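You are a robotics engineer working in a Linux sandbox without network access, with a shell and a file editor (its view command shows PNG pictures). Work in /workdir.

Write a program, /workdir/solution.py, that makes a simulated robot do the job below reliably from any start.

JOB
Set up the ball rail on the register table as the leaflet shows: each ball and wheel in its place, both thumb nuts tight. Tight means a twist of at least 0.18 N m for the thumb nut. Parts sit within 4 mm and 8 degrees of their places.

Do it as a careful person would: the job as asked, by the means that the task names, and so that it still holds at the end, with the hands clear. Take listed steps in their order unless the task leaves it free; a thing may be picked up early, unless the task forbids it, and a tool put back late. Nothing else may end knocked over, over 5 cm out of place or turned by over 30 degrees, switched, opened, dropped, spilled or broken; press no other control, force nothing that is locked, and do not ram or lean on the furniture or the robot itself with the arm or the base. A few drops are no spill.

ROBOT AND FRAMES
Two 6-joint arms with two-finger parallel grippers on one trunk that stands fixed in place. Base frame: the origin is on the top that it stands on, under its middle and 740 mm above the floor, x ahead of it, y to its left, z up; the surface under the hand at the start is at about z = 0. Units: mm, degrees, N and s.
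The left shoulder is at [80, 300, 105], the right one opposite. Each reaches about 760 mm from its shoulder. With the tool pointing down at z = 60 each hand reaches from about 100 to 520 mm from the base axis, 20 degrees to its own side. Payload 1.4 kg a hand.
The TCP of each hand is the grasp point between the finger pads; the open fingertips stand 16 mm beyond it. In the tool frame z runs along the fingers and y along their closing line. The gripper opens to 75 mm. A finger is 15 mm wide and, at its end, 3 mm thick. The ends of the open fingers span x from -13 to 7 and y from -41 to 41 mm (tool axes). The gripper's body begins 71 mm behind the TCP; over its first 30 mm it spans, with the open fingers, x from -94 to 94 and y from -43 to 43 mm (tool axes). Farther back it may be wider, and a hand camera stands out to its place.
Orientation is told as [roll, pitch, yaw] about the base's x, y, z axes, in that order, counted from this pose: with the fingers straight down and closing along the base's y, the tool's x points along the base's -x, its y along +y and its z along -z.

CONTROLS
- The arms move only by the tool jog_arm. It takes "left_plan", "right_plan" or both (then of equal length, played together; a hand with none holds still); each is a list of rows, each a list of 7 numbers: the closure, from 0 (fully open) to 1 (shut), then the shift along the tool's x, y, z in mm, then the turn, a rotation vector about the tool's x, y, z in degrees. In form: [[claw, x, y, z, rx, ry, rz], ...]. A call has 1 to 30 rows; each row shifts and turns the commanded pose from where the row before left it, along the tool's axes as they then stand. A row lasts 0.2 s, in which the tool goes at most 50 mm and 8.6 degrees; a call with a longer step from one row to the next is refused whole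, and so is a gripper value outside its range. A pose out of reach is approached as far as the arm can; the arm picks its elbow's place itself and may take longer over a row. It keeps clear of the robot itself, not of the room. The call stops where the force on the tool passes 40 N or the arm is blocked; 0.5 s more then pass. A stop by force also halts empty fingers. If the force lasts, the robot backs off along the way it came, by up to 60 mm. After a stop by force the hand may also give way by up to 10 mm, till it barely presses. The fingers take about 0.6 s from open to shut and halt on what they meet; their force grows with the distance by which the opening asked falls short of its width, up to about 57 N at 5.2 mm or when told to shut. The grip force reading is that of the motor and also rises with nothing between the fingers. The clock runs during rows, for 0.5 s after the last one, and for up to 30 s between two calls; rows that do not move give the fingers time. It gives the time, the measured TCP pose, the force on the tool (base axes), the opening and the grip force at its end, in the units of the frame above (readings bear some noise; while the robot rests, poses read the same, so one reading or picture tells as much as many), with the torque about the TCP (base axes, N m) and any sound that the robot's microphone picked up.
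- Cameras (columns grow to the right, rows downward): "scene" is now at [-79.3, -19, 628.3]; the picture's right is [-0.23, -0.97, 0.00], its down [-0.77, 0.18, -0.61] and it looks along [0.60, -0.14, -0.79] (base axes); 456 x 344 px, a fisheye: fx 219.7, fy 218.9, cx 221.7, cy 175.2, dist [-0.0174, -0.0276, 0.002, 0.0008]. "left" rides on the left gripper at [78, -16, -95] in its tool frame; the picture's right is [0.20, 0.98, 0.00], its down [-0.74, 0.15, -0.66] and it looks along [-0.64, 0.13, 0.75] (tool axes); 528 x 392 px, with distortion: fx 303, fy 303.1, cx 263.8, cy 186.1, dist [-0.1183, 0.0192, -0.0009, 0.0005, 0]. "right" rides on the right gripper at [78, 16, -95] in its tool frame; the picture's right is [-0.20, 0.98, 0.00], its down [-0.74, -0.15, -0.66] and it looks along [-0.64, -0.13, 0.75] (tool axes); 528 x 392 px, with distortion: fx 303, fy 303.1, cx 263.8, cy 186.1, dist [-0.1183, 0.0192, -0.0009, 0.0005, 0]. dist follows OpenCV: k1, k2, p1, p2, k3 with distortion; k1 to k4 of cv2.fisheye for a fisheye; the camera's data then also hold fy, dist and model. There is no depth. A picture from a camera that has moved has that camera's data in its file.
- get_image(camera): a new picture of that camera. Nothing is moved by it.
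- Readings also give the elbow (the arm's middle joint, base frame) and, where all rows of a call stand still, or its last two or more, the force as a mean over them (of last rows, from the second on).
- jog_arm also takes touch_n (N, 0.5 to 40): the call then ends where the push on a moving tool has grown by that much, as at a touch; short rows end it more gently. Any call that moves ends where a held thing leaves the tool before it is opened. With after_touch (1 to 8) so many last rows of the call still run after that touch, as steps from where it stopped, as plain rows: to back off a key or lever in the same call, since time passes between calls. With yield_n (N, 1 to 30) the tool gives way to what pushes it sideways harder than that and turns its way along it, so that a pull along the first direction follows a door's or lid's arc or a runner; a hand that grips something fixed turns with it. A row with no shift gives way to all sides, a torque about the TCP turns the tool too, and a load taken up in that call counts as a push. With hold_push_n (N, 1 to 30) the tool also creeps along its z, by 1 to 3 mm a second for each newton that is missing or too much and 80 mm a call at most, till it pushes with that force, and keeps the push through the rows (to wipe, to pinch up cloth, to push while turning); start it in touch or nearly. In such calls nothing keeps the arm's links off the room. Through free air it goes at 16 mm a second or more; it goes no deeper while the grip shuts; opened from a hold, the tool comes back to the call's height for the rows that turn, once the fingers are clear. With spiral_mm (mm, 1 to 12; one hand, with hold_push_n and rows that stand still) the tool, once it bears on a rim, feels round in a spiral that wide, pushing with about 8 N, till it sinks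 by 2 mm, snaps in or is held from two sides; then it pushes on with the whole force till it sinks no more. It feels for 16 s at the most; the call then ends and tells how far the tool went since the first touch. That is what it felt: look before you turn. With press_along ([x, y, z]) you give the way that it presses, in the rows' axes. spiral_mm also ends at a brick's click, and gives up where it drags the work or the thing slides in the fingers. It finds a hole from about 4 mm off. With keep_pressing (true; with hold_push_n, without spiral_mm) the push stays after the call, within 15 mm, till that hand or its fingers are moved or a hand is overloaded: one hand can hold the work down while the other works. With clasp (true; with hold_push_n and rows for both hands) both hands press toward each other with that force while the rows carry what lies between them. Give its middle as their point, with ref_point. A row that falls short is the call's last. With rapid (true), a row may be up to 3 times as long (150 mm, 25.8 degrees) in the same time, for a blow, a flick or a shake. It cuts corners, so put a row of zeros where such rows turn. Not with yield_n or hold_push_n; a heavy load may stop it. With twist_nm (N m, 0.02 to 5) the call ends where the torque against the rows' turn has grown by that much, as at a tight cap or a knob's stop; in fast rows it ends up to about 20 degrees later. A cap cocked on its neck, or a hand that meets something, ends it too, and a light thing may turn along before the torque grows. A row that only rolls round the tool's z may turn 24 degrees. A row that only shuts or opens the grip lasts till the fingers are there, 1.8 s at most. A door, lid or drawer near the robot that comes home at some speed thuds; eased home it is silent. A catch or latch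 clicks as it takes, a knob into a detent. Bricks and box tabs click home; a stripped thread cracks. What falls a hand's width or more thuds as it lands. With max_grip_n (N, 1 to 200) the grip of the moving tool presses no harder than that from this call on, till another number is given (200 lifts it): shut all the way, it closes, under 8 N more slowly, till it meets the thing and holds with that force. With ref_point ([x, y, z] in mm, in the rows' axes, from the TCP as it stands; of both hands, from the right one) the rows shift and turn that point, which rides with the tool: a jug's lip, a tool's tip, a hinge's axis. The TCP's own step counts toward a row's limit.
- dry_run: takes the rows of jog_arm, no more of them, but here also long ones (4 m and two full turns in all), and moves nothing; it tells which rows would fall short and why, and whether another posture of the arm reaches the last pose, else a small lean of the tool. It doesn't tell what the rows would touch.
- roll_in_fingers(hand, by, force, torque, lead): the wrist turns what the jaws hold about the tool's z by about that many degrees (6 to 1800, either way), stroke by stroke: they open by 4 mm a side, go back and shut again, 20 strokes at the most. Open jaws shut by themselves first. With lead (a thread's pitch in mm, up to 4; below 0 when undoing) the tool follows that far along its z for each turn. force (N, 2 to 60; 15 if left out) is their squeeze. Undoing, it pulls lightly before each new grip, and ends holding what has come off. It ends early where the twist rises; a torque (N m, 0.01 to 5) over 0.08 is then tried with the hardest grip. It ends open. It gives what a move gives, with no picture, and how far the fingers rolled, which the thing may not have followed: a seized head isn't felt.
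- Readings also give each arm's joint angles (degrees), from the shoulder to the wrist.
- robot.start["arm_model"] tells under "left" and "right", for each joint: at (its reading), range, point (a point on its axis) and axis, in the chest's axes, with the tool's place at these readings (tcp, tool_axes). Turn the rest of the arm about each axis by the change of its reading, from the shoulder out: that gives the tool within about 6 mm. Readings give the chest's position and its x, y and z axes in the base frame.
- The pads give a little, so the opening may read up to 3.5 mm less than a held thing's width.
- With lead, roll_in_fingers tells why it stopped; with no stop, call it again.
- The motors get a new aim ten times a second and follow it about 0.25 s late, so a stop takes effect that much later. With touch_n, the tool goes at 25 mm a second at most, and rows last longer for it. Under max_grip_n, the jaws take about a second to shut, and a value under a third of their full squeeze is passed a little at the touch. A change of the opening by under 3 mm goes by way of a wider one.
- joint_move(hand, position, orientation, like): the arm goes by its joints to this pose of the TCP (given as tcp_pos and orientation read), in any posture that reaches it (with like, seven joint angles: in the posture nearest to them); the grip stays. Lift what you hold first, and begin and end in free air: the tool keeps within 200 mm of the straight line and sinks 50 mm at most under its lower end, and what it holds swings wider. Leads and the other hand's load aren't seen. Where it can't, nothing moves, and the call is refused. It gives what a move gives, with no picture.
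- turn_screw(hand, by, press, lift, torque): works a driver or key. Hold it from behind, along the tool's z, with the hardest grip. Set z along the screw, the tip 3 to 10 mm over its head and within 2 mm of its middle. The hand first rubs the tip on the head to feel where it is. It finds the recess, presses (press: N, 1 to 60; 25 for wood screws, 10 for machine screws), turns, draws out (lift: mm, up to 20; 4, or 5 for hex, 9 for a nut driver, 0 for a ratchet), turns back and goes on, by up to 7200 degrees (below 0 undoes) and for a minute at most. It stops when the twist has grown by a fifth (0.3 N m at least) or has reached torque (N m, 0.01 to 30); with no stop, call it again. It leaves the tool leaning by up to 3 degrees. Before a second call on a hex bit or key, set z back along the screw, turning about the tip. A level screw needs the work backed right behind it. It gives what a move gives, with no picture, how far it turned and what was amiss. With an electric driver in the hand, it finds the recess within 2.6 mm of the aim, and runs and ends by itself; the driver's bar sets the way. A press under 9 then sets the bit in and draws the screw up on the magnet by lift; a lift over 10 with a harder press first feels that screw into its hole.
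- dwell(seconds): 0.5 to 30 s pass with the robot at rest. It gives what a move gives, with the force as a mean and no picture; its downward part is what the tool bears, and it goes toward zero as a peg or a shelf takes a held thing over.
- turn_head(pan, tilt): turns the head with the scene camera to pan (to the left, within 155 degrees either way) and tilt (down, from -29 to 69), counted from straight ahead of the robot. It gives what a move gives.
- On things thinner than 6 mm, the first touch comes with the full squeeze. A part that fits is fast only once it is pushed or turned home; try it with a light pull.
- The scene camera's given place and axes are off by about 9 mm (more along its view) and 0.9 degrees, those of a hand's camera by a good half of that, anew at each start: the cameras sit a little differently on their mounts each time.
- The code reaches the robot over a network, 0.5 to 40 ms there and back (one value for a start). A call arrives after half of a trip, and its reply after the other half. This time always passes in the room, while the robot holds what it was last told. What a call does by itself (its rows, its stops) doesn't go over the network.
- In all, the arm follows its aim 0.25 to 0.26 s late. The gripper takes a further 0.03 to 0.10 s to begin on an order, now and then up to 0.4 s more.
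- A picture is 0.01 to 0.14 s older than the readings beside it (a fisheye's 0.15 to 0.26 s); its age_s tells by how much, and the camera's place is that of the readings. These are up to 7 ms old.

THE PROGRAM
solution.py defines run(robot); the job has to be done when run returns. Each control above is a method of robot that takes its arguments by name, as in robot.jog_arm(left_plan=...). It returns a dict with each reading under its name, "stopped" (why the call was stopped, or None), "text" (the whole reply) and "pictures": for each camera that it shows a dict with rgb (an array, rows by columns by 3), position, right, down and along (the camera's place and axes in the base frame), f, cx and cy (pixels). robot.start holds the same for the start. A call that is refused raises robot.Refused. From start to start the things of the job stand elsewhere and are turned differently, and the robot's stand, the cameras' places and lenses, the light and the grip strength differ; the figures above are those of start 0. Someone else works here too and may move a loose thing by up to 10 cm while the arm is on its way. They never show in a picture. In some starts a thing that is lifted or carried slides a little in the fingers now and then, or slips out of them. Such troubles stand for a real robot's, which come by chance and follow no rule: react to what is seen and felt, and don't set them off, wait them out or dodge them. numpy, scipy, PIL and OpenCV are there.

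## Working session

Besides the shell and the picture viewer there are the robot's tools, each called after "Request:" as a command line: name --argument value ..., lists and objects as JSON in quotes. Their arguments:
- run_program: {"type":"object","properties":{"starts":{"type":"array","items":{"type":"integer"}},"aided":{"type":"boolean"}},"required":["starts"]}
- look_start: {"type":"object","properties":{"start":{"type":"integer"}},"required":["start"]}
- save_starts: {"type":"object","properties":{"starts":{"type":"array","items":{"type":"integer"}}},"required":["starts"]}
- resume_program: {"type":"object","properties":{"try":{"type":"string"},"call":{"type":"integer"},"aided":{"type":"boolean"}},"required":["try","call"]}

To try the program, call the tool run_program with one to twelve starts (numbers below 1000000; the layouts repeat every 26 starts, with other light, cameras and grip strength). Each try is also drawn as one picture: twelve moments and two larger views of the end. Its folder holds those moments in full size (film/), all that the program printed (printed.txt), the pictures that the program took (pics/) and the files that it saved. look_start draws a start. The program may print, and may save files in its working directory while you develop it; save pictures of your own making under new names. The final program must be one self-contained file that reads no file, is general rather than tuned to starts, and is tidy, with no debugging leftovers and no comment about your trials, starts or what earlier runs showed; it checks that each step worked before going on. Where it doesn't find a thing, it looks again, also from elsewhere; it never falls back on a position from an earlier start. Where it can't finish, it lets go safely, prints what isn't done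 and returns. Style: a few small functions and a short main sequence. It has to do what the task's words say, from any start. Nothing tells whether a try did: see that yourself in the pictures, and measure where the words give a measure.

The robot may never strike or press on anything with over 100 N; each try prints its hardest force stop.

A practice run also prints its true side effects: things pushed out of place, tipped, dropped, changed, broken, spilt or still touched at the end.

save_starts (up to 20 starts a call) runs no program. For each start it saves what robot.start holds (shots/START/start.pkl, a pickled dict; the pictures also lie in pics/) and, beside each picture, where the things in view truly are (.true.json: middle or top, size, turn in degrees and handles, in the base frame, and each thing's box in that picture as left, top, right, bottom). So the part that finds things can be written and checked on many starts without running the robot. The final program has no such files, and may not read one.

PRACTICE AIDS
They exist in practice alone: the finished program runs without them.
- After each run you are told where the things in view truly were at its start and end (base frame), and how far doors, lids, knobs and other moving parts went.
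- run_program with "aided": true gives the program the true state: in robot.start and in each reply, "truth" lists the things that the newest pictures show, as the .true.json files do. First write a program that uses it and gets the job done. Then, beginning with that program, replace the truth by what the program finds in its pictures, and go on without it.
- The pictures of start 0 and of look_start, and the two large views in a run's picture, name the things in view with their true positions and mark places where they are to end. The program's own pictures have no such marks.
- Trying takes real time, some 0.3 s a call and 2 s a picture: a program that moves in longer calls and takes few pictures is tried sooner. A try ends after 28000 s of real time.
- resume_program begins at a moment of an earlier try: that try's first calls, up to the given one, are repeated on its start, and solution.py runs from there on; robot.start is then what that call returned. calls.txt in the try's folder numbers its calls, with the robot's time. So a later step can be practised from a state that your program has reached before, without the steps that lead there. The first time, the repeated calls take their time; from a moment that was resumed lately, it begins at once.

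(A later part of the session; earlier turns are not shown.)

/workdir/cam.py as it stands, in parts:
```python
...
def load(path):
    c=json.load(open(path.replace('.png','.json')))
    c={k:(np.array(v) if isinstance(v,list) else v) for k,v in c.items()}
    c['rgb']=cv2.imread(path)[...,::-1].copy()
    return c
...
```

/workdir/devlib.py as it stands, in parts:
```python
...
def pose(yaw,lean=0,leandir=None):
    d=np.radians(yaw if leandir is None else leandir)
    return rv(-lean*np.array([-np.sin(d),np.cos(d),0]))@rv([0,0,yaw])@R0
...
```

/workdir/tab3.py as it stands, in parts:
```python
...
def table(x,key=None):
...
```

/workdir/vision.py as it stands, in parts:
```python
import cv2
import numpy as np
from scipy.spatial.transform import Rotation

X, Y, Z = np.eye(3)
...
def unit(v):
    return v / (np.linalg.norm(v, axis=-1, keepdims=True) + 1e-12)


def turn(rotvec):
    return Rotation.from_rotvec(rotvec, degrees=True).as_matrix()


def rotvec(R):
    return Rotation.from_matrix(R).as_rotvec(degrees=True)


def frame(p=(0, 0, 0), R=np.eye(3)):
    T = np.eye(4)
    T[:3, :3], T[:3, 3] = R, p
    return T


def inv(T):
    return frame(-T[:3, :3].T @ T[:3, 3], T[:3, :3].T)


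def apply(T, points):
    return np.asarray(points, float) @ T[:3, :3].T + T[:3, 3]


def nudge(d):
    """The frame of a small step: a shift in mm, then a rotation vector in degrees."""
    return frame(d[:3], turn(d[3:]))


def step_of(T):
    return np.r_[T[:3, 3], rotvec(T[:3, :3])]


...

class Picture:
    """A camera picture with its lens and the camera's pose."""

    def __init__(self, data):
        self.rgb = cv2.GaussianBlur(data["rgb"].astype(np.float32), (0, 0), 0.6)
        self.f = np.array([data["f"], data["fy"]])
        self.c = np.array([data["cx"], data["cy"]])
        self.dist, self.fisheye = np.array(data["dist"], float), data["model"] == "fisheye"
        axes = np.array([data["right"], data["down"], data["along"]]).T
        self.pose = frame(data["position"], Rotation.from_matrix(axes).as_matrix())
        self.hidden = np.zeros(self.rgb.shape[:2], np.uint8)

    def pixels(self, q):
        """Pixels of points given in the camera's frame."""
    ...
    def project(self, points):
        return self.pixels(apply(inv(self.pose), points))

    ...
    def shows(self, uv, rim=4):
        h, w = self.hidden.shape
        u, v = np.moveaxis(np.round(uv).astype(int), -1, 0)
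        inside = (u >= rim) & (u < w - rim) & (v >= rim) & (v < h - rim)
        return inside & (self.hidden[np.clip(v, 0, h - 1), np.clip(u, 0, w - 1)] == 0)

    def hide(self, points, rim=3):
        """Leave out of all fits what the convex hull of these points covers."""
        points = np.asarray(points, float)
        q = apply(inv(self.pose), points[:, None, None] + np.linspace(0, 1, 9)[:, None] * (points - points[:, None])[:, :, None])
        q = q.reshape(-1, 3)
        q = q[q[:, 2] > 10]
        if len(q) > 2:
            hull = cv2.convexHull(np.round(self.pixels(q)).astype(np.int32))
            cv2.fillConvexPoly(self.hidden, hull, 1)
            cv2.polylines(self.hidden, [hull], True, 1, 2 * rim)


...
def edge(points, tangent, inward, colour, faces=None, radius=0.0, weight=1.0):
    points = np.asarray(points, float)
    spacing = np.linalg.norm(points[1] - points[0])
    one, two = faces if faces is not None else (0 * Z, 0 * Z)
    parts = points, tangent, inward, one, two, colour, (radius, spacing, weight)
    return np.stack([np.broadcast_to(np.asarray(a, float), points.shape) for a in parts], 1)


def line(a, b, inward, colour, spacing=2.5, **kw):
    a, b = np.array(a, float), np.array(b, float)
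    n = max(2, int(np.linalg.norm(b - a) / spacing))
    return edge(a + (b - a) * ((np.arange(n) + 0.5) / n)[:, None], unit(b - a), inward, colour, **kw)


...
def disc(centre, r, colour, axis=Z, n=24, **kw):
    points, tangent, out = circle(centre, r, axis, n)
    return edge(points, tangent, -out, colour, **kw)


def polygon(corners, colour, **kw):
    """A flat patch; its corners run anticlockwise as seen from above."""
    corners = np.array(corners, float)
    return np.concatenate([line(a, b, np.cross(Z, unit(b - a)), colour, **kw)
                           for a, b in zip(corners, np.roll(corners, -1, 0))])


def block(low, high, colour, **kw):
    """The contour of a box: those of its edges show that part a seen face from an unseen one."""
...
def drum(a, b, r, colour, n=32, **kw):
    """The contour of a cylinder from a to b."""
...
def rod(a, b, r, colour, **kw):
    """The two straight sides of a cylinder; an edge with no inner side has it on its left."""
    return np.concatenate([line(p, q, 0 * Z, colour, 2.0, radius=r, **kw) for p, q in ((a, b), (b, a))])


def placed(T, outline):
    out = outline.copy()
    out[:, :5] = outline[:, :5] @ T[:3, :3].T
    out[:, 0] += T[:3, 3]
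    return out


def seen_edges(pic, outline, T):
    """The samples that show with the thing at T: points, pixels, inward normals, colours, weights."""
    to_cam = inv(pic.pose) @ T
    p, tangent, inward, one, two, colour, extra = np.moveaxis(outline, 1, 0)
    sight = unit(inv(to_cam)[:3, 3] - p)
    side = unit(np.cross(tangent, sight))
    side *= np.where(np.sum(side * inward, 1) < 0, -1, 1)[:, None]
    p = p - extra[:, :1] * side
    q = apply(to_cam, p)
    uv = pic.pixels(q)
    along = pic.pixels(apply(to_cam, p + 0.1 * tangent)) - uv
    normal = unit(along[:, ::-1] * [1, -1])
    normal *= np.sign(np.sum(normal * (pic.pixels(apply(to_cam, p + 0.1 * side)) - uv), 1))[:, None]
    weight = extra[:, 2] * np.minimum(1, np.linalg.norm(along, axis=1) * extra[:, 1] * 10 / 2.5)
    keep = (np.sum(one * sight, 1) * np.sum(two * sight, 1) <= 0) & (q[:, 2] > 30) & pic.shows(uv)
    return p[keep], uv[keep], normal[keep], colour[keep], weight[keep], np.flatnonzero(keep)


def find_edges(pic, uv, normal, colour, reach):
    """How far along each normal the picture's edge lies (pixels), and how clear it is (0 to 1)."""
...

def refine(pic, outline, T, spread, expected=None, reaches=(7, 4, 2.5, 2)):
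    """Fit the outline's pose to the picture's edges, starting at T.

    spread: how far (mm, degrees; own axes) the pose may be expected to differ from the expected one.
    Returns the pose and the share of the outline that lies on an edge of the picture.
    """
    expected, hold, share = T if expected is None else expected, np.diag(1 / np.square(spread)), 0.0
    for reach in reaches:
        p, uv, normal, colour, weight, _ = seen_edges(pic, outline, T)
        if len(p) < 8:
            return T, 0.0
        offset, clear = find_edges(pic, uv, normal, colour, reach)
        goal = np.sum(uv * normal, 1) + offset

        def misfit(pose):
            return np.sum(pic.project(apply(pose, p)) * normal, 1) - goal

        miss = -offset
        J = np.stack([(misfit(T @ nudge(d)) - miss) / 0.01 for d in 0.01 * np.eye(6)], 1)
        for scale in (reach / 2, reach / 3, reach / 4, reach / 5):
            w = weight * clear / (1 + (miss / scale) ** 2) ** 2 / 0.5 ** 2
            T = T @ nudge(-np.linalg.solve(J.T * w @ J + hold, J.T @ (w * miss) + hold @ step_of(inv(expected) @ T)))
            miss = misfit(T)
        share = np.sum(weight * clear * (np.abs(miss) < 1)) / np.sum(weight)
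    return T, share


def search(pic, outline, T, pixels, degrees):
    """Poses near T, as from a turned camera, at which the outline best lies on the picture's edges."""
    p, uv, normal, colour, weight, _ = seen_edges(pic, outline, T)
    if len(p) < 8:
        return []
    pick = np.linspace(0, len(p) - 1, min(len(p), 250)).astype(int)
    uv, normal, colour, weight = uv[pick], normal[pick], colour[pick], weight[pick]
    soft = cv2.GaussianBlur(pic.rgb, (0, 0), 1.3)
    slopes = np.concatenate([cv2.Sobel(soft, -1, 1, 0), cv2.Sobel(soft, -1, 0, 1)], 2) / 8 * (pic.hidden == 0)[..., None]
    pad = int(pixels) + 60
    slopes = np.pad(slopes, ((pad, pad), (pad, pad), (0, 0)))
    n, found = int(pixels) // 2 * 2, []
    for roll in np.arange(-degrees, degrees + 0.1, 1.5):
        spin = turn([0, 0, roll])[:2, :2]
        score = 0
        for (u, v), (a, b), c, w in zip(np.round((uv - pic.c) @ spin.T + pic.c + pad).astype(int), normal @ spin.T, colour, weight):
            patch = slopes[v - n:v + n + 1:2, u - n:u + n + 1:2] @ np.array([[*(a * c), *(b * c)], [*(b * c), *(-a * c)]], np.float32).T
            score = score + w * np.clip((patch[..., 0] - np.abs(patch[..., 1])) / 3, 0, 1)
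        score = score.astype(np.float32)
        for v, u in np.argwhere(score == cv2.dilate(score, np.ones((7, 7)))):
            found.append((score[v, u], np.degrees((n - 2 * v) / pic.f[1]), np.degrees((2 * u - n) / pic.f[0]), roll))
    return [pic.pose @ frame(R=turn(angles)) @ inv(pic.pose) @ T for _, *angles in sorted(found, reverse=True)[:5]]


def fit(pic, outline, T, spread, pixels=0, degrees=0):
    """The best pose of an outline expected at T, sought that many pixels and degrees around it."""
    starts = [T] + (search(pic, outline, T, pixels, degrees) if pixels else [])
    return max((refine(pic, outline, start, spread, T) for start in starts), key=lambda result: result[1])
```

```bash
mkdir -p /workdir/src && cd /workdir && python3 - <<'EOF'
s=open('vision.py').read()
a=s.index('def refine('); b=s.index('def search(')
s=s[:a]+'''def refine(pic, outline, T, expected, hold):
    """Fit the outline's pose to the picture's edges, starting at T; hold ties it to the expected pose."""
    for reach in (7, 4, 2.5, 2):
        p, uv, normal, colour, weight = seen_edges(pic, outline, T)
        if len(p) < 8:
            return Fit(expected, 0.0, 0 * hold)
        offset, clear = find_edges(pic, uv, normal, colour, reach)
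        goal = np.sum(uv * normal, 1) + offset

        def misfit(pose):
            return np.sum(pic.project(apply(pose, p)) * normal, 1) - goal

        miss = -offset
        J = np.stack([(misfit(T @ nudge(d)) - miss) / 0.01 for d in 0.01 * np.eye(6)], 1)
        for scale in (reach / 2, reach / 3, reach / 4, reach / 5):
            w = weight * clear / (1 + (miss / scale) ** 2) ** 2 / EDGE_NOISE ** 2
            T = T @ nudge(-np.linalg.solve(J.T * w @ J + hold, J.T @ (w * miss) + hold @ step_of(inv(expected) @ T)))
            miss = misfit(T)
    return Fit(T, np.sum(weight * clear / (1 + (miss / 0.8) ** 4)) / np.sum(weight), J.T * w @ J)


'''+s[b:s.index('def fit(')]+'''def fit(pic, outline, T, spread, pixels=0, degrees=0):
    """The best pose of an outline expected at T, sought that many pixels and degrees around it.

    spread: how far the pose may differ from T in its own axes (mm, degrees), or its covariance.
    """
    hold = np.linalg.inv(spread if np.ndim(spread) == 2 else np.diag(np.square(spread)))
    starts = [T] + (search(pic, outline, T, pixels, degrees) if pixels else [])
    return max((refine(pic, outline, start, T, hold) for start in starts), key=lambda found: found.share)
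'''
s=s.replace(", weight[keep], np.flatnonzero(keep)",", weight[keep]").replace("colour, weight, _ = seen_edges","colour, weight = seen_edges")
s=s.replace("def seen_edges(",'''EDGE_NOISE = 0.7
Fit = namedtuple("Fit", "pose share information")


def seen_edges(''')
s=s.replace("import cv2\n",'"""Sets up the ball rail on the register table. Lengths are in mm, angles in degrees, forces in N."""\nfrom collections import namedtuple\n\nimport cv2\n').replace("import numpy as np\n","import numpy as np\nfrom scipy.linalg import block_diag\n")
s=s.replace('''        self.hidden = np.zeros(self.rgb.shape[:2], np.uint8)
''','''        self.hidden = np.zeros(self.rgb.shape[:2], np.uint8)
        self.shades = None
''')
s=s.replace('''    def hide(self, points, rim=3):''','''    def shade(self, name):
        """How surely each pixel has that colour (0 to 1); colours are told relative to the bench's."""
        if self.shades is None:
            tone = np.log(self.rgb + 6) @ np.array([[1, 0, 0], [-1, -1, 1], [0, 1, 0]], np.float32)
            red, blue, light = np.moveaxis(tone, -1, 0)
            bench = (red < -0.02) & (blue < -0.04) & (light > 3.6) & (red + blue < -0.25) & (abs(red - blue) < 0.33)
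            tone -= np.median(tone[bench], 0) if bench.sum() > 500 else np.float32([-0.12, -0.22, 4.7])
            odds = {key: 1 / (1 + np.sum(((tone - np.float32(mean)) / np.float32(spread)) ** 2, -1)) ** 3
                    for key, (mean, spread) in TONES.items()}
            total = sum(odds.values()) + 1e-4
            self.shades = {key: value / total for key, value in odds.items()}
        return self.shades[name]

    def hide(self, points, rim=3):''')
s=s.replace('''class Picture:''','''# Colours as log(red / green), log(blue / green) and log(green) less those of the bench, with their spreads.
TONES = {"bench": ((0, 0, -0.1), (0.06, 0.07, 0.5)), "cream": ((0.16, 0.1, 0.45), (0.07, 0.08, 0.25)),
         "olive": ((0.18, -0.09, -0.1), (0.06, 0.07, 0.3)), "wood": ((0.39, -0.18, -0.3), (0.1, 0.12, 0.4)),
         "blue": ((-0.11, 0.46, -0.6), (0.13, 0.15, 0.5)), "yellow": ((0.24, -1.2, 0.4), (0.13, 0.45, 0.5)),
         "orange": ((0.62, -0.6, -0.15), (0.14, 0.22, 0.4)), "red": ((1.1, 0.07, -0.9), (0.35, 0.15, 0.5)),
         "green": ((-0.55, -0.27, 0), (0.22, 0.13, 0.5)), "steel": ((0.12, 0.17, 0.05), (0.08, 0.07, 0.35)),
         "black": ((0.13, 0.21, -0.9), (0.09, 0.1, 0.35))}


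class Picture:''')
open('src/a_vision.py','w').write(s)
EOF
cat > src/b_things.py <<'EOF'


# ---------------------------------------------------------------- the things
# The table's frame lies on the bench midway between the studs, with y against the red arrow. The
# rail and the keeper have their length along x and their underside at z = 0; a nut stands on z = 0.
# A ball and a wheel have their frame in their middle, the wheel its axle along y.

DARK, PALE = np.array([-1, -1, -1]) / 3, np.array([1.5, -1.2, 0])
RED, BLUE, YELLOW = np.array([1, -0.7, -0.3]), np.array([0, -1, 1]), np.array([0.5, 0.5, -1])
GREEN, ORANGE, STEEL = np.array([-1, 1, 0]), np.array([1, -0.5, -0.5]), np.array([-1, -1, 2])

TABLE_TOP, STUD_TOP, STUD_SPAN = 12, 48, 115
POCKET_PITCH, FORK_SPAN = 28, 165
RAIL_SEAT, KEEPER_SEAT, NUT_SEAT = 13, 30, 36
FINGERTIP = 16


def corners(low, high):
    return np.array([(x, y, z) for x in (low[0], high[0]) for y in (low[1], high[1]) for z in (low[2], high[2])], float)


def table_outline(bare):
    z = TABLE_TOP
    arrow = [(0, 100.2), (11.9, 131.5), (4.1, 131.5), (4.1, 169.9), (-4.1, 169.9), (-4.1, 131.5), (-11.9, 131.5)]
    parts = [polygon([(x - 40.95, y, z) for x, y in arrow], RED, spacing=1.5)]
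    for s in (1, -1):
        parts += [disc((x, s * 198, z + 0.6), 3.9, DARK, n=14) for x in (-47.9, 27.8)]
        parts += [line((x, s * (0 if bare else 182), z), (x, s * 200, z), -np.sign(x) * X, DARK) for x in (-13.93, 13.93)]
        if bare:
            parts.append(rod((0, s * STUD_SPAN, z + 8), (0, s * STUD_SPAN, STUD_TOP - 2), 3, STEEL, weight=0.2))
    rim, guide = np.array([(-57.1, -207.3, 0), (47, -207.3, 0), (47, 207.3, 0), (-57.1, 207.3, 0)]), unit(X + Z / 2)
    for a, b in zip(rim, np.roll(rim, -1, 0)):
        inward = np.cross(Z, unit(b - a))
        top = guide if inward[0] < -0.5 else Z
        parts.append(line(a + 9.3 * Z, b + 9.3 * Z, inward - Z, PALE, 4, radius=2.7, faces=(top, -inward), weight=0.5))
    parts.append(line((45.8, -195, 17.3), (45.8, 195, 17.3), -X - Z, PALE, 4, faces=(Z, guide), weight=0.3))
    return np.concatenate(parts)


def rail_outline(covered=False):
    body = block((-135, -16.9, 0), (135, 16.9, 11.8), BLUE)
    parts = [body[np.abs(body[:, 1, 0]) > 0.5]]
    for s in (1, -1):
        for t in (1, -1):
            for a, b in ((135.3, 160.2), (169.7, 178.4)):
                prong = block(*np.sort([(s * a, t * 8.6, 12), (s * b, t * 14.7, 26)], 0), BLUE, spacing=1.5, weight=0.7)
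                parts.append(prong[prong[:, 0, 2] > 12])
        if not covered:
            parts += [disc((s * STUD_SPAN, 0, 17), 3.5, DARK, n=14), disc((s * STUD_SPAN, 0, 17), 10, -DARK, weight=0.3)]
    if not covered:
        parts += [disc((k * POCKET_PITCH, 0, 11.8), 11.9, DARK, n=28) for k in range(-3, 4)]
    return np.concatenate(parts)


def keeper_outline():
    return np.concatenate([block((-128, -15, 0), (128, 15, 6), YELLOW)]
                          + [disc((k * POCKET_PITCH, 0, 6), 7.85, -YELLOW) for k in range(-3, 4)]
                          + [disc((s * STUD_SPAN, 0, 6), 3.5, -YELLOW, n=14) for s in (1, -1)])


def nut_outline():
    knob = drum((0, 0, 13), (0, 0, 25.3), 13.4, DARK + np.array([0.5, -1, 0.5]))
    return np.concatenate([knob, disc((0, 0, 26), 9.9, DARK, weight=0.7), disc((0, 0, 26), 8.7, -DARK, weight=0.7)])


def wheel_outline(colour):
    wheel = drum((0, -6, 0), (0, 6, 0), 21.8, colour, n=48)
    return wheel[wheel[:, 0, 2] > -9]


def ball_outline(colour, eye):
    """A ball's contour as seen from the point eye."""
    share = 10.6 / np.linalg.norm(eye)
    return disc(eye * share ** 2, 10.6 * np.sqrt(1 - share ** 2), colour, unit(eye), 28)


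def finger_outline(width):
    parts = []
    for s in (1, -1):
        tip, back, heel, knee, root, wing = (np.array([(5.3, 0, 16), (5.3, 2.8, 16), (-7.5, 0, 16), (5.3, 7.55, -11.05),
                                                       (5.3, 21.6, -45), (-38.7, 1.3, -20)]) + Y * width / 2) * [1, s, 1]
        parts += [line(back, knee, -s * Y, DARK, 1.5), line(knee, root, -s * Y, DARK, 1.5), line(tip, back, -Z, DARK, 0.6),
                  line(heel, wing, s * Y, DARK, 1.5), line(tip, heel, s * Y, DARK, 1.5)]
    return np.concatenate(parts)


def hand_parts(width):
    """The corners of the convex parts of the hand, in the tool's frame."""
    end = [(5.3, 0, 16), (5.3, 2.8, 16), (-7.5, 0, 16), (5.3, 7.6, -11), (-39, 1.3, -20), (5.3, 0, -11)]
    root = [(5.3, 7.6, -11), (5.3, 0, -11), (-39, 1.3, -20), (-60, 1.5, -45), (-60, 2, -70), (6, 29, -58), (6, 29, -75), (6, 3, -75)]
    fingers = [(np.array(part) + Y * width / 2) * [1, s, 1] for part in (end, root) for s in (1, -1)]
    return fingers + [corners((-12, -75, -90), (8, 75, -66))]


# tone: its colour; patch: half the length and width that it covers as seen from above, at the height level;
# rest: the height of its frame where it lies in wait; box: its extent.
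Kind = namedtuple("Kind", "name tone edge patch level rest box")
TABLE = Kind("register table", "cream", table_outline(True), (210, 55), 12, 0, None)
RAIL = Kind("ball rail", "blue", rail_outline(), (179, 17), 12, 0, corners((-179, -17, 0), (179, 17, 26)))
KEEPER = Kind("keeper bar", "yellow", keeper_outline(), (128, 15), 12, 6, corners((-128, -15, 0), (128, 15, 6)))
NUT = Kind("thumb nut", "black", nut_outline(), (14, 14), 18, 0, corners((-13, -13, 0), (13, 13, 26)))
WHEEL_BOX, BALL_BOX = corners((-20, -10, -20), (20, 10, 20)), corners((-9, -9, -9), (9, 9, 9))
RUBBER_WHEEL = Kind("rubber wheel", "black", wheel_outline(DARK), (20, 11), 31, 22, WHEEL_BOX)
BRUSH_WHEEL = Kind("brush wheel", "orange", wheel_outline(ORANGE), (20, 11), 31, 22, WHEEL_BOX)
STEEL_BALL = Kind("steel ball", "steel", STEEL, (11, 11), 16, 16, BALL_BOX)
GLASS_BALL = Kind("glass ball", "green", GREEN, (11, 11), 16, 16, BALL_BOX)
PLASTIC_BALL = Kind("plastic ball", "red", RED, (11, 11), 16, 16, BALL_BOX)


def outline_of(kind, pic, T):
    return kind.edge if kind.edge.ndim > 1 else ball_outline(kind.edge, (inv(T) @ pic.pose)[:3, 3])


# ---------------------------------------------------------------- finding things by their colour

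CELL = 2.0
BENCH = np.stack(np.meshgrid(np.arange(-60, 760, CELL), np.arange(-640, 640, CELL), [0.0], indexing="ij"), -1)[:, :, 0]


def from_above(pic, image, level):
    """An image laid out on the bench's grid at that height, and where the picture shows the grid."""
    q = apply(inv(pic.pose), BENCH + level * Z)
    uv = pic.pixels(q).astype(np.float32)
    shown = pic.shows(uv, 1) & (q[..., 2] > 30)
    return cv2.remap(image, uv[..., 0], uv[..., 1], cv2.INTER_LINEAR) * shown, shown


def stencil(kind, yaw):
    """Weights that add up to 1 over the thing's patch, and to -1 over a rim around it."""
    long, wide = kind.patch
    n = int((long + 16) / CELL)
    grid = np.stack(np.meshgrid(*[np.arange(-n, n + 1) * CELL] * 2, [0], indexing="ij"), -1)[:, :, 0]
    along, across, _ = np.moveaxis(grid @ turn(yaw * Z), -1, 0)
    outside = np.maximum(abs(along) - long, abs(across) - wide)
    if long < 50:
        outside = np.hypot(np.maximum(abs(along) - long + wide, 0), across) - wide
    patch, rim = np.clip(-outside / 4, 0, 1), np.clip(np.minimum(outside / 6, (16 - outside) / 3), 0, 1)
    return np.float32(patch / patch.sum() - rim / rim.sum())


def spots(pic, kind, yaws=(0,)):
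    """Places where the picture shows a patch like that of the thing: (score, pose), the best first."""
    colour = pic.shade(kind.tone) + (pic.shade("olive") + pic.shade("steel") if kind is TABLE else 0)
    layer, shown = from_above(pic, colour, kind.level)
    layer = np.float32(layer + (0.15 if kind.patch[0] > 50 else 0.5) * ~shown)
    scores = np.array([cv2.filter2D(layer, -1, stencil(kind, yaw)) for yaw in yaws])
    best = scores.max(0)
    peaks = np.argwhere((best == cv2.dilate(best, np.ones((11, 11)))) & (best > 0.15))
    found = [(best[i, j], frame(BENCH[i, j] + kind.rest * Z, turn(yaws[scores[:, i, j].argmax()] * Z))) for i, j in peaks]
    return sorted(found, key=lambda spot: -spot[0])
EOF
cat > t_spots.py <<'EOF'
exec(open('src/a_vision.py').read()+open('src/b_things.py').read())
import pickle,json,glob,time
np.set_printoptions(suppress=True,precision=1,linewidth=220)
for s in range(20):
    st=pickle.load(open(f'shots/{s}/start.pkl','rb')); pic=Picture(st['pictures']['scene'])
    tr=[t for f in glob.glob(f'shots/{s}/pics/*.true.json') for t in json.load(open(f))['things']]
    print('==',s); t0=time.time()
    for kind,yaws,n in ((TABLE,np.arange(60,121,2),2),(RAIL,np.arange(-90,90,3),2),(KEEPER,np.arange(-90,90,3),2),(NUT,(0,),5),(RUBBER_WHEEL,(90,),4),(BRUSH_WHEEL,(90,),3),(STEEL_BALL,(0,),4),(GLASS_BALL,(0,),3),(PLASTIC_BALL,(0,),5)):
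        if s>=4 and kind is not TABLE and kind is not RAIL and kind is not KEEPER and s%4: continue
        sp=spots(pic,kind,yaws)[:n]; true=[t for t in tr if t['name']==kind.name]
        o=[]
        for sc,T in sp:
            d=min([(np.hypot(*(T[:2,3]-t['centre'][:2])),t['yaw']) for t in true] or [(999,0)])
            o.append(f"{sc:.2f}@{T[0,3]:.0f},{T[1,3]:.0f}"+(f",{rotvec(T[:3,:3])[2]:.0f}" if len(yaws)>1 else '')+(f" [{d[0]:.0f}"+(f" y{d[1]}" if len(yaws)>1 else '')+"]" if d[0]<60 else ''))
        print('  ',kind.name,' | '.join(o))
print(time.time()-t0)
EOF
python3 t_spots.py
```

```text
== 0
   register table 0.89@244,-38,90 | 0.40@360,638,90
   ball rail 0.56@318,-360,3 [36 y4.0] | 0.56@284,-362,3 [17 y4.0]
   keeper bar 0.81@286,234,0 [6 y0.0] | 0.27@272,542,24
   thumb nut 0.86@352,60 [6] | 0.80@350,-236 | 0.80@344,150 [7] | 0.74@508,146 | 0.63@502,410
   rubber wheel 0.74@342,-232 [14] | 0.62@496,142 | 0.62@474,-396 | 0.62@96,372
   brush wheel 0.77@344,-158 [9] | 0.50@660,298 | 0.38@516,256
   steel ball 0.73@150,122 [4] | 0.57@598,62 | 0.57@552,-124 | 0.57@570,-6
   glass ball 0.79@148,162 [5] | 0.70@144,-262 | 0.68@526,384
   plastic ball 0.93@146,82 | 0.93@144,-222 | 0.92@146,-140 | 0.76@210,80 | 0.75@672,102
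== 1
   register table 0.82@250,-42,90 | 0.61@250,46,90
   ball rail 0.70@336,-366,0 [25 y1.0] | 0.24@-8,-6,0
   keeper bar 0.84@266,296,9 [5 y8.0] | 0.28@276,552,15
   thumb nut 0.85@368,80 [7] | 0.75@368,-252 | 0.70@758,550 | 0.70@372,142 [8] | 0.68@484,26
   rubber wheel 0.78@358,-246 [7] | 0.64@358,78 | 0.62@536,158 | 0.59@468,-50
   brush wheel 0.74@358,-166 [7] | 0.61@534,278 | 0.53@454,-148
   steel ball 0.73@654,356 | 0.67@2,46 | 0.65@618,354 | 0.64@-44,20
   glass ball 0.90@146,-280 [10] | 0.81@148,172 | 0.76@704,502
   plastic ball 0.95@146,-236 [8] | 0.95@146,-150 | 0.93@148,84 | 0.81@736,112 | 0.81@214,84
== 2
   register table 0.90@294,-94,90 | 0.64@294,-16,90
   ball rail 0.45@410,-410,0 [47 y0.0] | 0.45@378,-410,0 [15 y0.0]
   keeper bar 0.84@272,234,15 [7 y14.0] | 0.18@566,-118,81
   thumb nut 0.81@596,44 | 0.78@438,-32 [5] | 0.76@406,-300 | 0.69@548,-86 | 0.61@92,392
   rubber wheel 0.66@398,-294 [6] | 0.64@582,44 | 0.59@88,-386 | 0.59@90,382
   brush wheel 0.79@724,256 | 0.74@398,-214 [6] | 0.61@300,386
   steel ball 0.76@198,72 [3] | 0.68@610,-352 | 0.64@8,44 | 0.63@32,202
   glass ball 0.90@196,114 [3] | 0.84@192,-324 | 0.57@580,352
   plastic ball 0.94@196,30 [3] | 0.93@194,-198 | 0.92@194,-282 | 0.78@260,30 | 0.59@696,34
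== 3
   register table 0.90@238,-42,90 | 0.64@238,32,90
   ball rail 0.45@262,-370,-3 [30 y0.0] | 0.45@296,-372,-3
   keeper bar 0.88@248,278,6 [17 y6.0] | 0.27@260,528,15
   thumb nut 0.86@340,172 [12] | 0.82@348,116 [10] | 0.81@352,-242 | 0.79@476,102 | 0.65@452,-32
   rubber wheel 0.76@342,-236 [12] | 0.65@464,100 | 0.61@330,168 | 0.60@338,114
   brush wheel 0.74@342,-160 [11] | 0.51@506,264 | 0.37@462,-196
   steel ball 0.79@140,124 | 0.64@586,344 | 0.64@548,290 | 0.63@-8,42
   glass ball 0.89@142,-270 | 0.76@138,164 | 0.71@516,384
   plastic ball 0.95@140,80 | 0.93@140,-144 | 0.93@142,-230 | 0.82@660,60 | 0.79@204,82
== 4
   register table 0.89@264,-22,90 | 0.37@356,604,82
   ball rail 0.61@388,-328,9 | 0.61@362,-332,9
   keeper bar 0.75@306,260,0 [29 y0.0] | 0.29@278,568,24
   thumb nut 0.85@396,60 [27] | 0.84@350,210 [29] | 0.83@380,-222 | 0.74@532,112 | 0.62@516,434
   rubber wheel 0.74@370,-218 [29] | 0.62@340,206 | 0.61@506,428 | 0.60@388,58
   brush wheel 0.75@370,-140 [27] | 0.65@698,340 | 0.64@546,292
   steel ball 0.77@164,142 [24] | 0.73@622,372 | 0.64@758,-362 | 0.60@24,60
   glass ball 0.89@166,-252 [26] | 0.79@162,182 [21] | 0.76@698,520
   plastic ball 0.94@164,100 [24] | 0.93@166,-210 [26] | 0.90@164,-126 [25] | 0.80@706,62 | 0.80@228,102
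== 5
   register table 0.89@290,-98,90 | 0.64@290,-26,90
   ball rail 0.46@296,-414,15 [11 y16.0] | 0.43@378,-392,12
   keeper bar 0.87@272,218,3 [17 y4.0] | 0.21@532,-90,-90
== 6
   register table 0.85@254,-48,90 | 0.40@594,-122,92
   ball rail 0.77@326,-374,-12 [26 y-12.0] | 0.20@-60,18,0
   keeper bar 0.75@278,236,3 [10 y2.0] | 0.29@272,550,24
== 7
   register table 0.87@264,-28,90 | 0.38@578,-56,88
   ball rail 0.73@432,-318,-9 [18 y-9.0]
   keeper bar 0.77@308,254,0 [27 y0.0] | 0.29@282,560,24
== 8
   register table 0.89@238,-28,90 | 0.41@348,638,90
   ball rail 0.54@280,-350,3 [24 y4.0] | 0.54@312,-348,3 [41 y4.0]
   keeper bar 0.81@278,248,0 [11 y0.0] | 0.29@258,550,21
   thumb nut 0.84@352,94 [16] | 0.84@348,-226 | 0.79@346,164 [13] | 0.69@466,126 | 0.61@442,-82
   rubber wheel 0.80@340,-222 [23] | 0.67@344,92 | 0.64@476,-386 | 0.59@88,-366
   brush wheel 0.72@340,-146 [20] | 0.63@652,322 | 0.58@508,274
   steel ball 0.80@140,134 [11] | 0.62@2,54 | 0.59@728,572 | 0.58@140,-174
   glass ball 0.88@140,-256 | 0.81@654,494 | 0.81@138,176 [13]
   plastic ball 0.95@138,92 [13] | 0.94@140,-132 | 0.94@140,-214 | 0.82@630,86 | 0.80@202,92 [56]
== 9
   register table 0.87@250,-38,90 | 0.43@202,520,80
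   ball rail 0.70@356,-360,-9 [14 y-10.0]
   keeper bar 0.84@292,232,0 [11 y0.0] | 0.30@278,524,18
== 10
   register table 0.84@246,-42,92 | 0.41@334,-582,118
   ball rail 0.69@384,-356,6 [4 y6.0]
   keeper bar 0.77@284,242,0 [2 y0.0] | 0.31@252,548,24
== 11
   register table 0.85@292,-50,90 | 0.38@378,-610,104
   ball rail 0.47@438,-326,-9 | 0.47@488,-334,-9 [14 y-8.0]
   keeper bar 0.83@330,226,0 [15 y0.0] | 0.22@502,-56,84
== 12
   register table 0.80@266,-44,90 | 0.39@358,576,60
   ball rail 0.74@408,-360,3 [24 y5.0] | 0.21@-24,16,0
   keeper bar 0.71@300,246,0 [16 y0.0] | 0.71@320,246,0 [36 y0.0]
   thumb nut 0.85@404,12 [29] | 0.77@388,-254 | 0.74@526,118 | 0.74@388,146 [24] | 0.67@492,-24
   rubber wheel 0.68@378,-248 [26] | 0.61@514,116 | 0.60@112,396 | 0.60@122,-406
   brush wheel 0.74@380,-168 [28] | 0.50@554,278 | 0.34@494,-198
   steel ball 0.69@164,126 | 0.61@164,-194 | 0.59@22,44 | 0.57@602,310
   glass ball 0.86@162,170 | 0.86@164,-280 | 0.62@564,408
   plastic ball 0.94@164,-150 | 0.93@162,84 | 0.93@164,-236 | 0.79@230,84 | 0.78@730,76
== 13
   register table 0.88@246,-36,92 | 0.62@244,32,92
   ball rail 0.54@320,-352,0 [35 y2.0] | 0.54@392,-352,0
   keeper bar 0.85@240,280,3 [11 y1.0] | 0.30@258,534,24
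== 14
   register table 0.87@308,-50,90 | 0.62@308,22,90
   ball rail 0.82@376,-356,-6 [13 y-5.0] | 0.32@-24,-4,0
   keeper bar 0.86@382,264,-6 [20 y-5.0] | 0.27@330,538,27
== 15
   register table 0.88@290,-86,90 | 0.43@626,-102,86
   ball rail 0.41@304,-410,12 [18 y9.0] | 0.39@376,-394,3
   keeper bar 0.83@334,188,0 [2 y0.0] | 0.19@560,-122,84
== 16
   register table 0.91@238,-32,90 | 0.37@234,514,60
   ball rail 0.69@362,-340,9 [18 y9.0] | 0.69@350,-342,9 [16 y9.0]
   keeper bar 0.78@280,248,0 [9 y0.0] | 0.24@248,578,36
   thumb nut 0.85@374,160 [13] | 0.85@348,-232 | 0.84@332,70 [13] | 0.74@516,138 | 0.66@468,420
   rubber wheel 0.79@340,-228 [18] | 0.65@458,412 | 0.63@478,-394 | 0.62@324,68
   brush wheel 0.77@342,-150 [16] | 0.76@656,322 | 0.53@516,278
   steel ball 0.79@138,132 [11] | 0.66@138,-178 [12] | 0.60@40,8 | 0.55@20,334
   glass ball 0.87@138,-262 [12] | 0.78@138,174 [11] | 0.69@536,386
   plastic ball 0.94@136,90 [13] | 0.93@138,-220 [12] | 0.93@138,-136 [12] | 0.81@202,92 [56] | 0.80@686,98
== 17
   register table 0.88@278,-84,90 | 0.62@278,-4,90
   ball rail 0.71@386,-380,6 [18 y6.0] | 0.18@14,12,0
   keeper bar 0.85@334,240,-3 [20 y-3.0] | 0.23@506,-50,81
== 18
   register table 0.91@258,-58,90 | 0.39@370,-624,96
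   ball rail 0.78@362,-340,0 [17 y1.0] | 0.29@-18,-2,0
   keeper bar 0.83@300,218,0 [27 y0.0] | 0.30@284,514,21
== 19
   register table 0.90@250,-38,90 | 0.64@248,38,90
   ball rail 0.81@356,-350,-15 [5 y-16.0] | 0.19@-60,22,0
   keeper bar 0.83@288,288,-6 [5 y-6.0] | 0.21@236,590,48
1.155912160873413
```

```bash
cd /workdir && python3 - <<'EOF'
s=open('src/b_things.py').read()
a=s.index('def stencil(')
s=s[:a]+'''def stencils(kind, yaw):
    """Weights that add up to 1: those of the thing's patch, and those of a rim around it."""
    long, wide = kind.patch
    n = int((long + 16) / CELL)
    grid = np.stack(np.meshgrid(*[np.arange(-n, n + 1) * CELL] * 2, [0], indexing="ij"), -1)[:, :, 0]
    along, across, _ = np.moveaxis(grid @ turn(yaw * Z), -1, 0)
    outside = np.maximum(abs(along) - long, abs(across) - wide)
    if long < 50:
        outside = np.hypot(np.maximum(abs(along) - long + wide, 0), across) - wide
    patch, rim = np.clip(-outside / 4, 0, 1), np.clip(np.minimum(outside / 6, (16 - outside) / 3), 0, 1)
    return np.float32(patch / patch.sum()), np.float32(rim / rim.sum())


def spots(pic, kind, yaws, table=None):
    """Where the picture shows a patch like the thing's on the bench or the table: (score, pose), the best first."""
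    colour = pic.shade(kind.tone) + (pic.shade("olive") + pic.shade("steel") if kind is TABLE else 0)
    layers, shown = from_above(pic, np.dstack([colour, pic.shade("bench") + pic.shade("wood")]), kind.level)
    colour, ground = np.moveaxis(layers, -1, 0)
    if table is not None:
        on_table = np.all(np.abs(apply(inv(table), BENCH)[..., :2] + [5, 0]) < TABLE.patch[::-1], -1)
        ground = np.where(on_table, 1 - colour, ground)
    colour, ground = np.float32(np.where(shown, colour, 0.35)), np.float32(np.where(shown, ground, 0.75))
    scores = np.array([cv2.filter2D(colour, -1, patch) + cv2.filter2D(ground, -1, rim) - 1
                       for patch, rim in (stencils(kind, yaw) for yaw in yaws)])
    best = scores.max(0)
    peaks = np.argwhere((best == cv2.dilate(best, np.ones((13, 13)))) & (best > 0.2))
    found = [(best[i, j], frame(BENCH[i, j] + kind.rest * Z, turn(yaws[scores[:, i, j].argmax()] * Z))) for i, j in peaks]
    return sorted(found, key=lambda spot: -spot[0])
'''
s=s.replace("* shown, shown",", shown").replace("INTER_LINEAR) ,","INTER_LINEAR),")
open('src/b_things.py','w').write(s)
EOF
cat > src/c_kin.py <<'EOF'


# ---------------------------------------------------------------- where the hands truly are

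DOWN = np.diag([-1.0, 1.0, -1.0])
JOINTS = [0, 1, 3, 4, 5, 6]


def shifted(T, d):
    """T shifted by d[:3] and turned by d[3:] about its own origin, in the base's axes."""
    return frame(T[:3, 3] + d[:3], turn(d[3:]) @ T[:3, :3])


def offset(T, goal):
    """The shift and turn, in the base's axes, that lead from T to goal."""
    return np.r_[goal[:3, 3] - T[:3, 3], rotvec(goal[:3, :3] @ T[:3, :3].T)]


class Linkage:
    """An arm's joints, and what sightings of the table have taught about the errors of their readings.

    The error of the tool's pose is a Gaussian process: offsets and sag of the joints and misplaced
    mounts hold everywhere, and a small rest holds only near the posture in which it was seen.
    """
    LOCAL = np.diag(np.square([0.7, 0.7, 0.7, 0.15, 0.15, 0.2]))
    PLAY = np.diag(np.square([0.3, 0.3, 0.3, 0.1, 0.1, 0.2]))

    def __init__(self, model, chest):
        self.at, self.range = np.array(model["at"])[JOINTS], np.array(model["range"])[JOINTS]
        self.points, self.axes = np.array(model["point"])[JOINTS] + chest, unit(np.array(model["axis"])[JOINTS])
        self.tool = frame(np.add(model["tcp"], chest), Rotation.from_matrix(np.transpose(model["tool_axes"])).as_matrix())
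        self.base = self.points[0] * [1, 1, 0]
        self.sightings = []

    def chain(self, q):
        """The tool's pose, and a point and the axis of each joint."""
        T, points, axes = np.eye(4), [], []
        for p, a, R in zip(self.points, self.axes, turn(self.axes * (q - self.at)[:, None])):
            points.append(apply(T, p))
            axes.append(T[:3, :3] @ a)
            T = T @ frame(p - R @ p, R)
        return T @ self.tool, np.array(points), np.array(axes)

    @staticmethod
    def swing(T, points, axes):
        """How the tool at T moves for one degree about each of these axes."""
        return np.hstack([np.radians(np.cross(axes, T[:3, 3] - points)), axes]).T

    def solve(self, goal):
        """The joint angles that read as this pose, and the room that they leave to their limits."""
        x, y, _ = goal[:3, 3] - self.base
        q = np.r_[np.degrees(np.arctan2(y, x)), self.at[1:]]
        for _ in range(30):
            T, points, axes = self.chain(q)
            d = np.linalg.lstsq(self.swing(T, points, axes), offset(T, goal), rcond=1e-3)[0]
            q = q + d * min(1, 25 / np.abs(d).max(initial=1))
            if np.abs(d).max() < 0.1:
                return q, min(np.min(q - self.range[:, 0]), np.min(self.range[:, 1] - q))
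        return q, -90

    def causes(self, q):
        """The tool's error for each of its lasting causes, at their usual sizes."""
        T, points, axes = self.chain(q)
        joints = self.swing(T, points, axes)
        lever = np.sum(np.cross(apply(T, -130 * Z) - points, -Z) * axes, 1) / 300
        return np.hstack([2.0 * joints, lever * joints, np.eye(6, 3) * [15, 15, 8], 0.7 * self.swing(T, self.base, np.eye(3)),
                          block_diag(0.7 * T[:3, :3], 0.3 * T[:3, :3])])

    def error(self, q):
        """The tool's true pose less the one that is read at these joint angles, and its covariance."""
        angles = np.array([q] + [sighting[0] for sighting in self.sightings])
        causes = np.vstack([self.causes(q)] + [sighting[1] for sighting in self.sightings])
        near = np.exp(-0.5 * np.sum(((angles[:, None] - angles) / [20, 20, 20, 20, 20, 60]) ** 2, -1))
        K = causes @ causes.T + np.kron(near, self.LOCAL) + np.kron(np.eye(len(angles)), self.PLAY)
        if not self.sightings:
            return np.zeros(6), K
        information = block_diag(*[sighting[2] for sighting in self.sightings])
        gain = np.linalg.solve(np.eye(len(information)) + K[6:, 6:] @ information, K[6:, :6]).T
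        return gain @ np.concatenate([sighting[3] for sighting in self.sightings]), K[:6, :6] - gain @ information @ K[6:, :6]

    def sight(self, pic, q, read, mount, anchor, pixels):
        """Fit the anchor, an outline in the base frame, to a hand's picture and learn from it; gives its share."""
        error, spread = self.error(q)
        tool = shifted(read, error)
        pivot, pic.pose = frame(tool[:3, 3]), tool @ mount
        found = fit(pic, placed(inv(pivot), anchor), pivot, spread, pixels, pixels // 8)
        if found.share > 0.45:
            step = offset(tool, pivot @ inv(found.pose) @ tool)
            evidence = found.information @ (error + step) + np.linalg.solve(spread, step)
            self.sightings.append((q, self.causes(q), found.information, evidence))
            pic.pose = shifted(tool, step) @ mount
        return found.share
EOF
cat > t_cal.py <<'EOF'
exec(open('src/a_vision.py').read()+open('src/b_things.py').read()+open('src/c_kin.py').read())
import pickle,json,glob,time,sys
import dv
np.set_printoptions(suppress=True,precision=2,linewidth=220)
items,x,Ms=pickle.load(open('tab_items3.pkl','rb'))
rng=np.random.default_rng(int(sys.argv[1]))
for run,s in (('004_start0',0),('005_start1',1)):
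    st=pickle.load(open(f'shots/{s}/start.pkl','rb'))
    for h in ('right','left'):
        I=[i for i in items if i['run']==run and i['e']['cam']==h][:13]
        if len(I)<4: continue
        rng.shuffle(I); I=I[:7]
        lk=Linkage(st['arm_model'][h],st['chest position']); M=Ms[run][h]
        Tt=frame(rng.normal(0,8,3)*[1,1,0])@I[0]['T0']
        anchor=placed(Tt,TABLE.edge)
        for it in I:
            e=it['e']; q=np.array(e['st'][h+'_joint angles'])[JOINTS]; Tr=dv.tool(e['st'],h); pic=Picture(e['pic']); pic.pose=Tr@M
            for part in hand_parts(e['st'][h+'_width']): pic.hide(apply(Tr,part))
            ref=Tt@inv(it['T'])@Tr; t0=time.time()
            pred=shifted(Tr,lk.error(q)[0])
            sh=lk.sight(pic,q,Tr,M,anchor,56 if len(lk.sightings)<2 else 16)
            print(run,h,round(sh,2),'pred',offset(ref,pred),'post',offset(ref,pic.pose@inv(M)),round(time.time()-t0,2))
EOF
python3 t_cal.py 0; sed -i 's/sp=spots(pic,kind,yaws)\[:n\]/sp=spots(pic,kind,yaws,None if kind is TABLE else tb)[:n]; tb=(sp[0][1]@frame((0,-5,0),turn(-90*Z))) if kind is TABLE else tb/' t_spots.py; python3 t_spots.py | head -52
```

```text
004_start0 right 0.92 pred [ 3.86 -5.86 -0.83 -1.14  2.45 -2.41] post [ 0.08  0.57 -3.61  0.33  0.93 -0.14] 0.14
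004_start0 right 0.92 pred [-0.99 -2.18 -2.36  0.41  0.67  0.04] post [ 0.28 -0.54 -0.23  0.13  0.04  0.05] 0.15
004_start0 right 0.94 pred [-2.09 -0.86  1.43  0.26  0.35 -0.2 ] post [ 0.19 -0.3   0.24  0.05  0.15  0.02] 0.08
004_start0 right 0.92 pred [ 0.87 -0.72 -1.07  0.13  0.25 -0.3 ] post [ 0.3  -0.4   0.04  0.04  0.23  0.  ] 0.1
004_start0 right 0.95 pred [ 0.1  -0.17  0.39 -0.11  0.28 -0.02] post [ 0.41 -0.22  0.3  -0.03  0.25  0.  ] 0.09
004_start0 right 0.9 pred [ 0.4   0.45 -0.    0.06  0.2  -0.08] post [0.44 0.06 0.21 0.01 0.12 0.05] 0.09
004_start0 right 0.93 pred [ 0.32 -0.73 -1.87  0.44  0.48  0.13] post [ 0.68 -0.64 -0.6   0.35  0.2   0.14] 0.07
004_start0 left 0.97 pred [ 7.18  3.3   2.44  1.16 -0.18 -1.83] post [0.34 0.14 0.2  0.01 0.18 0.  ] 0.18
004_start0 left 0.93 pred [ 0.4  -0.42 -0.38 -0.17  0.39  0.07] post [-0.17  0.53  1.17 -0.16  0.26 -0.11] 0.14
004_start0 left 0.93 pred [ 2.57  1.43 -0.3  -0.38  0.47  0.06] post [ 0.11  0.18  0.42 -0.14  0.18 -0.08] 0.08
004_start0 left 0.97 pred [-0.01  0.3   0.61 -0.01  0.11 -0.03] post [0.23 0.08 0.22 0.01 0.12 0.  ] 0.09
004_start0 left 0.94 pred [-0.49  0.04  0.91 -0.15  0.24 -0.22] post [-0.35  0.39  0.82 -0.09  0.14 -0.07] 0.08
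005_start1 right 0.94 pred [ 0.97 16.22  2.24  1.7  -2.45 -0.69] post [ 0.13 -1.47  0.32  0.1   0.04  0.  ] 0.17
005_start1 right 0.96 pred [ 0.05 -1.61  0.39  0.22 -0.12 -0.02] post [-0.29 -1.41  0.22  0.16 -0.19 -0.02] 0.16
005_start1 right 0.93 pred [ 0.28 -1.43 -0.06  0.04 -0.03 -0.68] post [ 0.07 -1.42  0.17  0.11  0.01 -0.  ] 0.09
005_start1 right 0.95 pred [ 0.3  -2.05  0.79  0.15 -0.46  0.14] post [-0.46 -0.07  0.61 -0.01 -0.35  0.01] 0.07
005_start1 right 0.94 pred [-0.63 -2.85 -0.95  0.37  0.12  0.27] post [-0.08 -0.69 -0.12  0.2  -0.12  0.07] 0.08
005_start1 right 0.92 pred [-0.46 -0.67  0.46  0.3  -0.17  0.31] post [-0.3  -0.6   0.21  0.27 -0.19  0.07] 0.07
005_start1 right 0.92 pred [-0.88  0.74  1.32  0.25 -0.08  0.02] post [ 0.16 -0.23  0.2   0.    0.09  0.  ] 0.09
== 0
   register table 0.88@244,-38,90 | 0.53@244,48,90
   ball rail 0.32@376,-358,0
   keeper bar 0.61@286,236,0 [4 y0.0]
   thumb nut 0.84@352,60 [6] | 0.78@344,150 [7] | 0.63@350,-236 | 0.50@486,-400 | 0.49@536,-312
   rubber wheel 0.59@342,-232 [14] | 0.58@474,-396 | 0.56@342,58 | 0.53@336,146
   brush wheel 0.48@342,-158 [11]
   steel ball 0.55@254,-152 | 0.47@150,122 [4] | 0.40@286,152 | 0.38@290,-82
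   glass ball 0.51@526,380 | 0.42@144,-264 | 0.38@148,162 [5]
   plastic ball 0.74@210,80 | 0.70@146,-222 | 0.63@148,82 | 0.61@146,-140 | 0.29@210,110
== 1
   register table 0.79@250,-42,90 | 0.57@250,44,90
   ball rail 0.45@358,-366,-3 [47 y1.0]
   keeper bar 0.66@266,296,9 [5 y8.0]
   thumb nut 0.82@368,80 [7] | 0.65@372,142 [8] | 0.54@526,-432 | 0.53@550,-336 | 0.53@516,-324
   rubber wheel 0.61@358,78 | 0.55@358,-246 [7] | 0.47@360,140 | 0.46@26,-370
   brush wheel 0.50@356,-164 [4] | 0.20@532,272
   steel ball 0.56@30,-640 | 0.55@58,-640 | 0.55@4,-640 | 0.53@100,-640
   glass ball 0.65@148,-280 [10] | 0.49@552,390 | 0.48@148,172
   plastic ball 0.75@148,-236 [8] | 0.73@216,84 | 0.69@148,-150 | 0.68@150,86 | 0.41@216,118
== 2
   register table 0.88@294,-94,90 | 0.61@294,-16,90
   ball rail 
   keeper bar 0.68@272,234,12 [7 y14.0]
   thumb nut 0.76@438,-32 [5] | 0.56@406,-298 | 0.55@416,126 [5] | 0.52@548,324 | 0.43@34,-376
   rubber wheel 0.50@428,-32 | 0.49@398,-292 [5] | 0.45@30,-364 | 0.44@486,410
   brush wheel 0.47@396,-214 [8] | 0.38@294,386 | 0.33@724,256
   steel ball 0.51@198,72 [3] | 0.43@310,-212 | 0.39@2,44 | 0.34@308,22
   glass ball 0.52@196,114 [3] | 0.51@194,-324 | 0.26@-60,-126
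   plastic ball 0.76@260,30 | 0.69@194,-282 | 0.64@196,30 [3] | 0.63@196,-198 | 0.29@262,62
== 3
   register table 0.89@238,-42,90 | 0.61@238,30,90
   ball rail 0.25@388,-376,-3
   keeper bar 0.73@250,280,6 [15 y6.0]
   thumb nut 0.83@340,172 [12] | 0.74@348,116 [10] | 0.56@352,-242 | 0.46@514,-418 | 0.42@32,-374
   rubber wheel 0.59@330,168 | 0.56@342,-236 [12] | 0.54@338,114 | 0.45@524,-422
   brush wheel 0.48@342,-160 [11]
   steel ball 0.54@140,124 | 0.46@282,152 | 0.44@256,74 | 0.40@204,20
   glass ball 0.58@142,-270 | 0.53@516,380 | 0.41@138,164
   plastic ball 0.75@204,82 | 0.72@142,-228 | 0.68@142,80 | 0.63@142,-144 | 0.42@204,112
== 4
   register table 0.87@264,-22,90 | 0.49@264,72,90
   ball rail 0.27@394,-330,6
   keeper bar 0.55@298,260,0 [24 y0.0] | 0.55@316,260,0 [37 y0.0]
   thumb nut 0.83@396,60 [27] | 0.78@350,208 [28] | 0.57@378,-222 | 0.56@516,434 | 0.44@90,226
   rubber wheel 0.58@388,58 | 0.55@504,426 | 0.53@370,-218 [29] | 0.52@340,200
   brush wheel 0.47@370,-142 [25] | 0.27@-60,-208 | 0.26@544,288
   steel ball 0.47@166,142 [25] | 0.45@282,-140 | 0.39@308,178 | 0.38@284,94
   glass ball 0.56@166,-252 [26] | 0.50@558,412 | 0.38@162,182 [21]
   plastic ball 0.75@230,102 | 0.71@166,-210 [26] | 0.65@164,100 [24] | 0.59@166,-126 [26] | 0.33@230,132
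== 5
   register table 0.87@290,-98,90 | 0.61@292,-28,90
```

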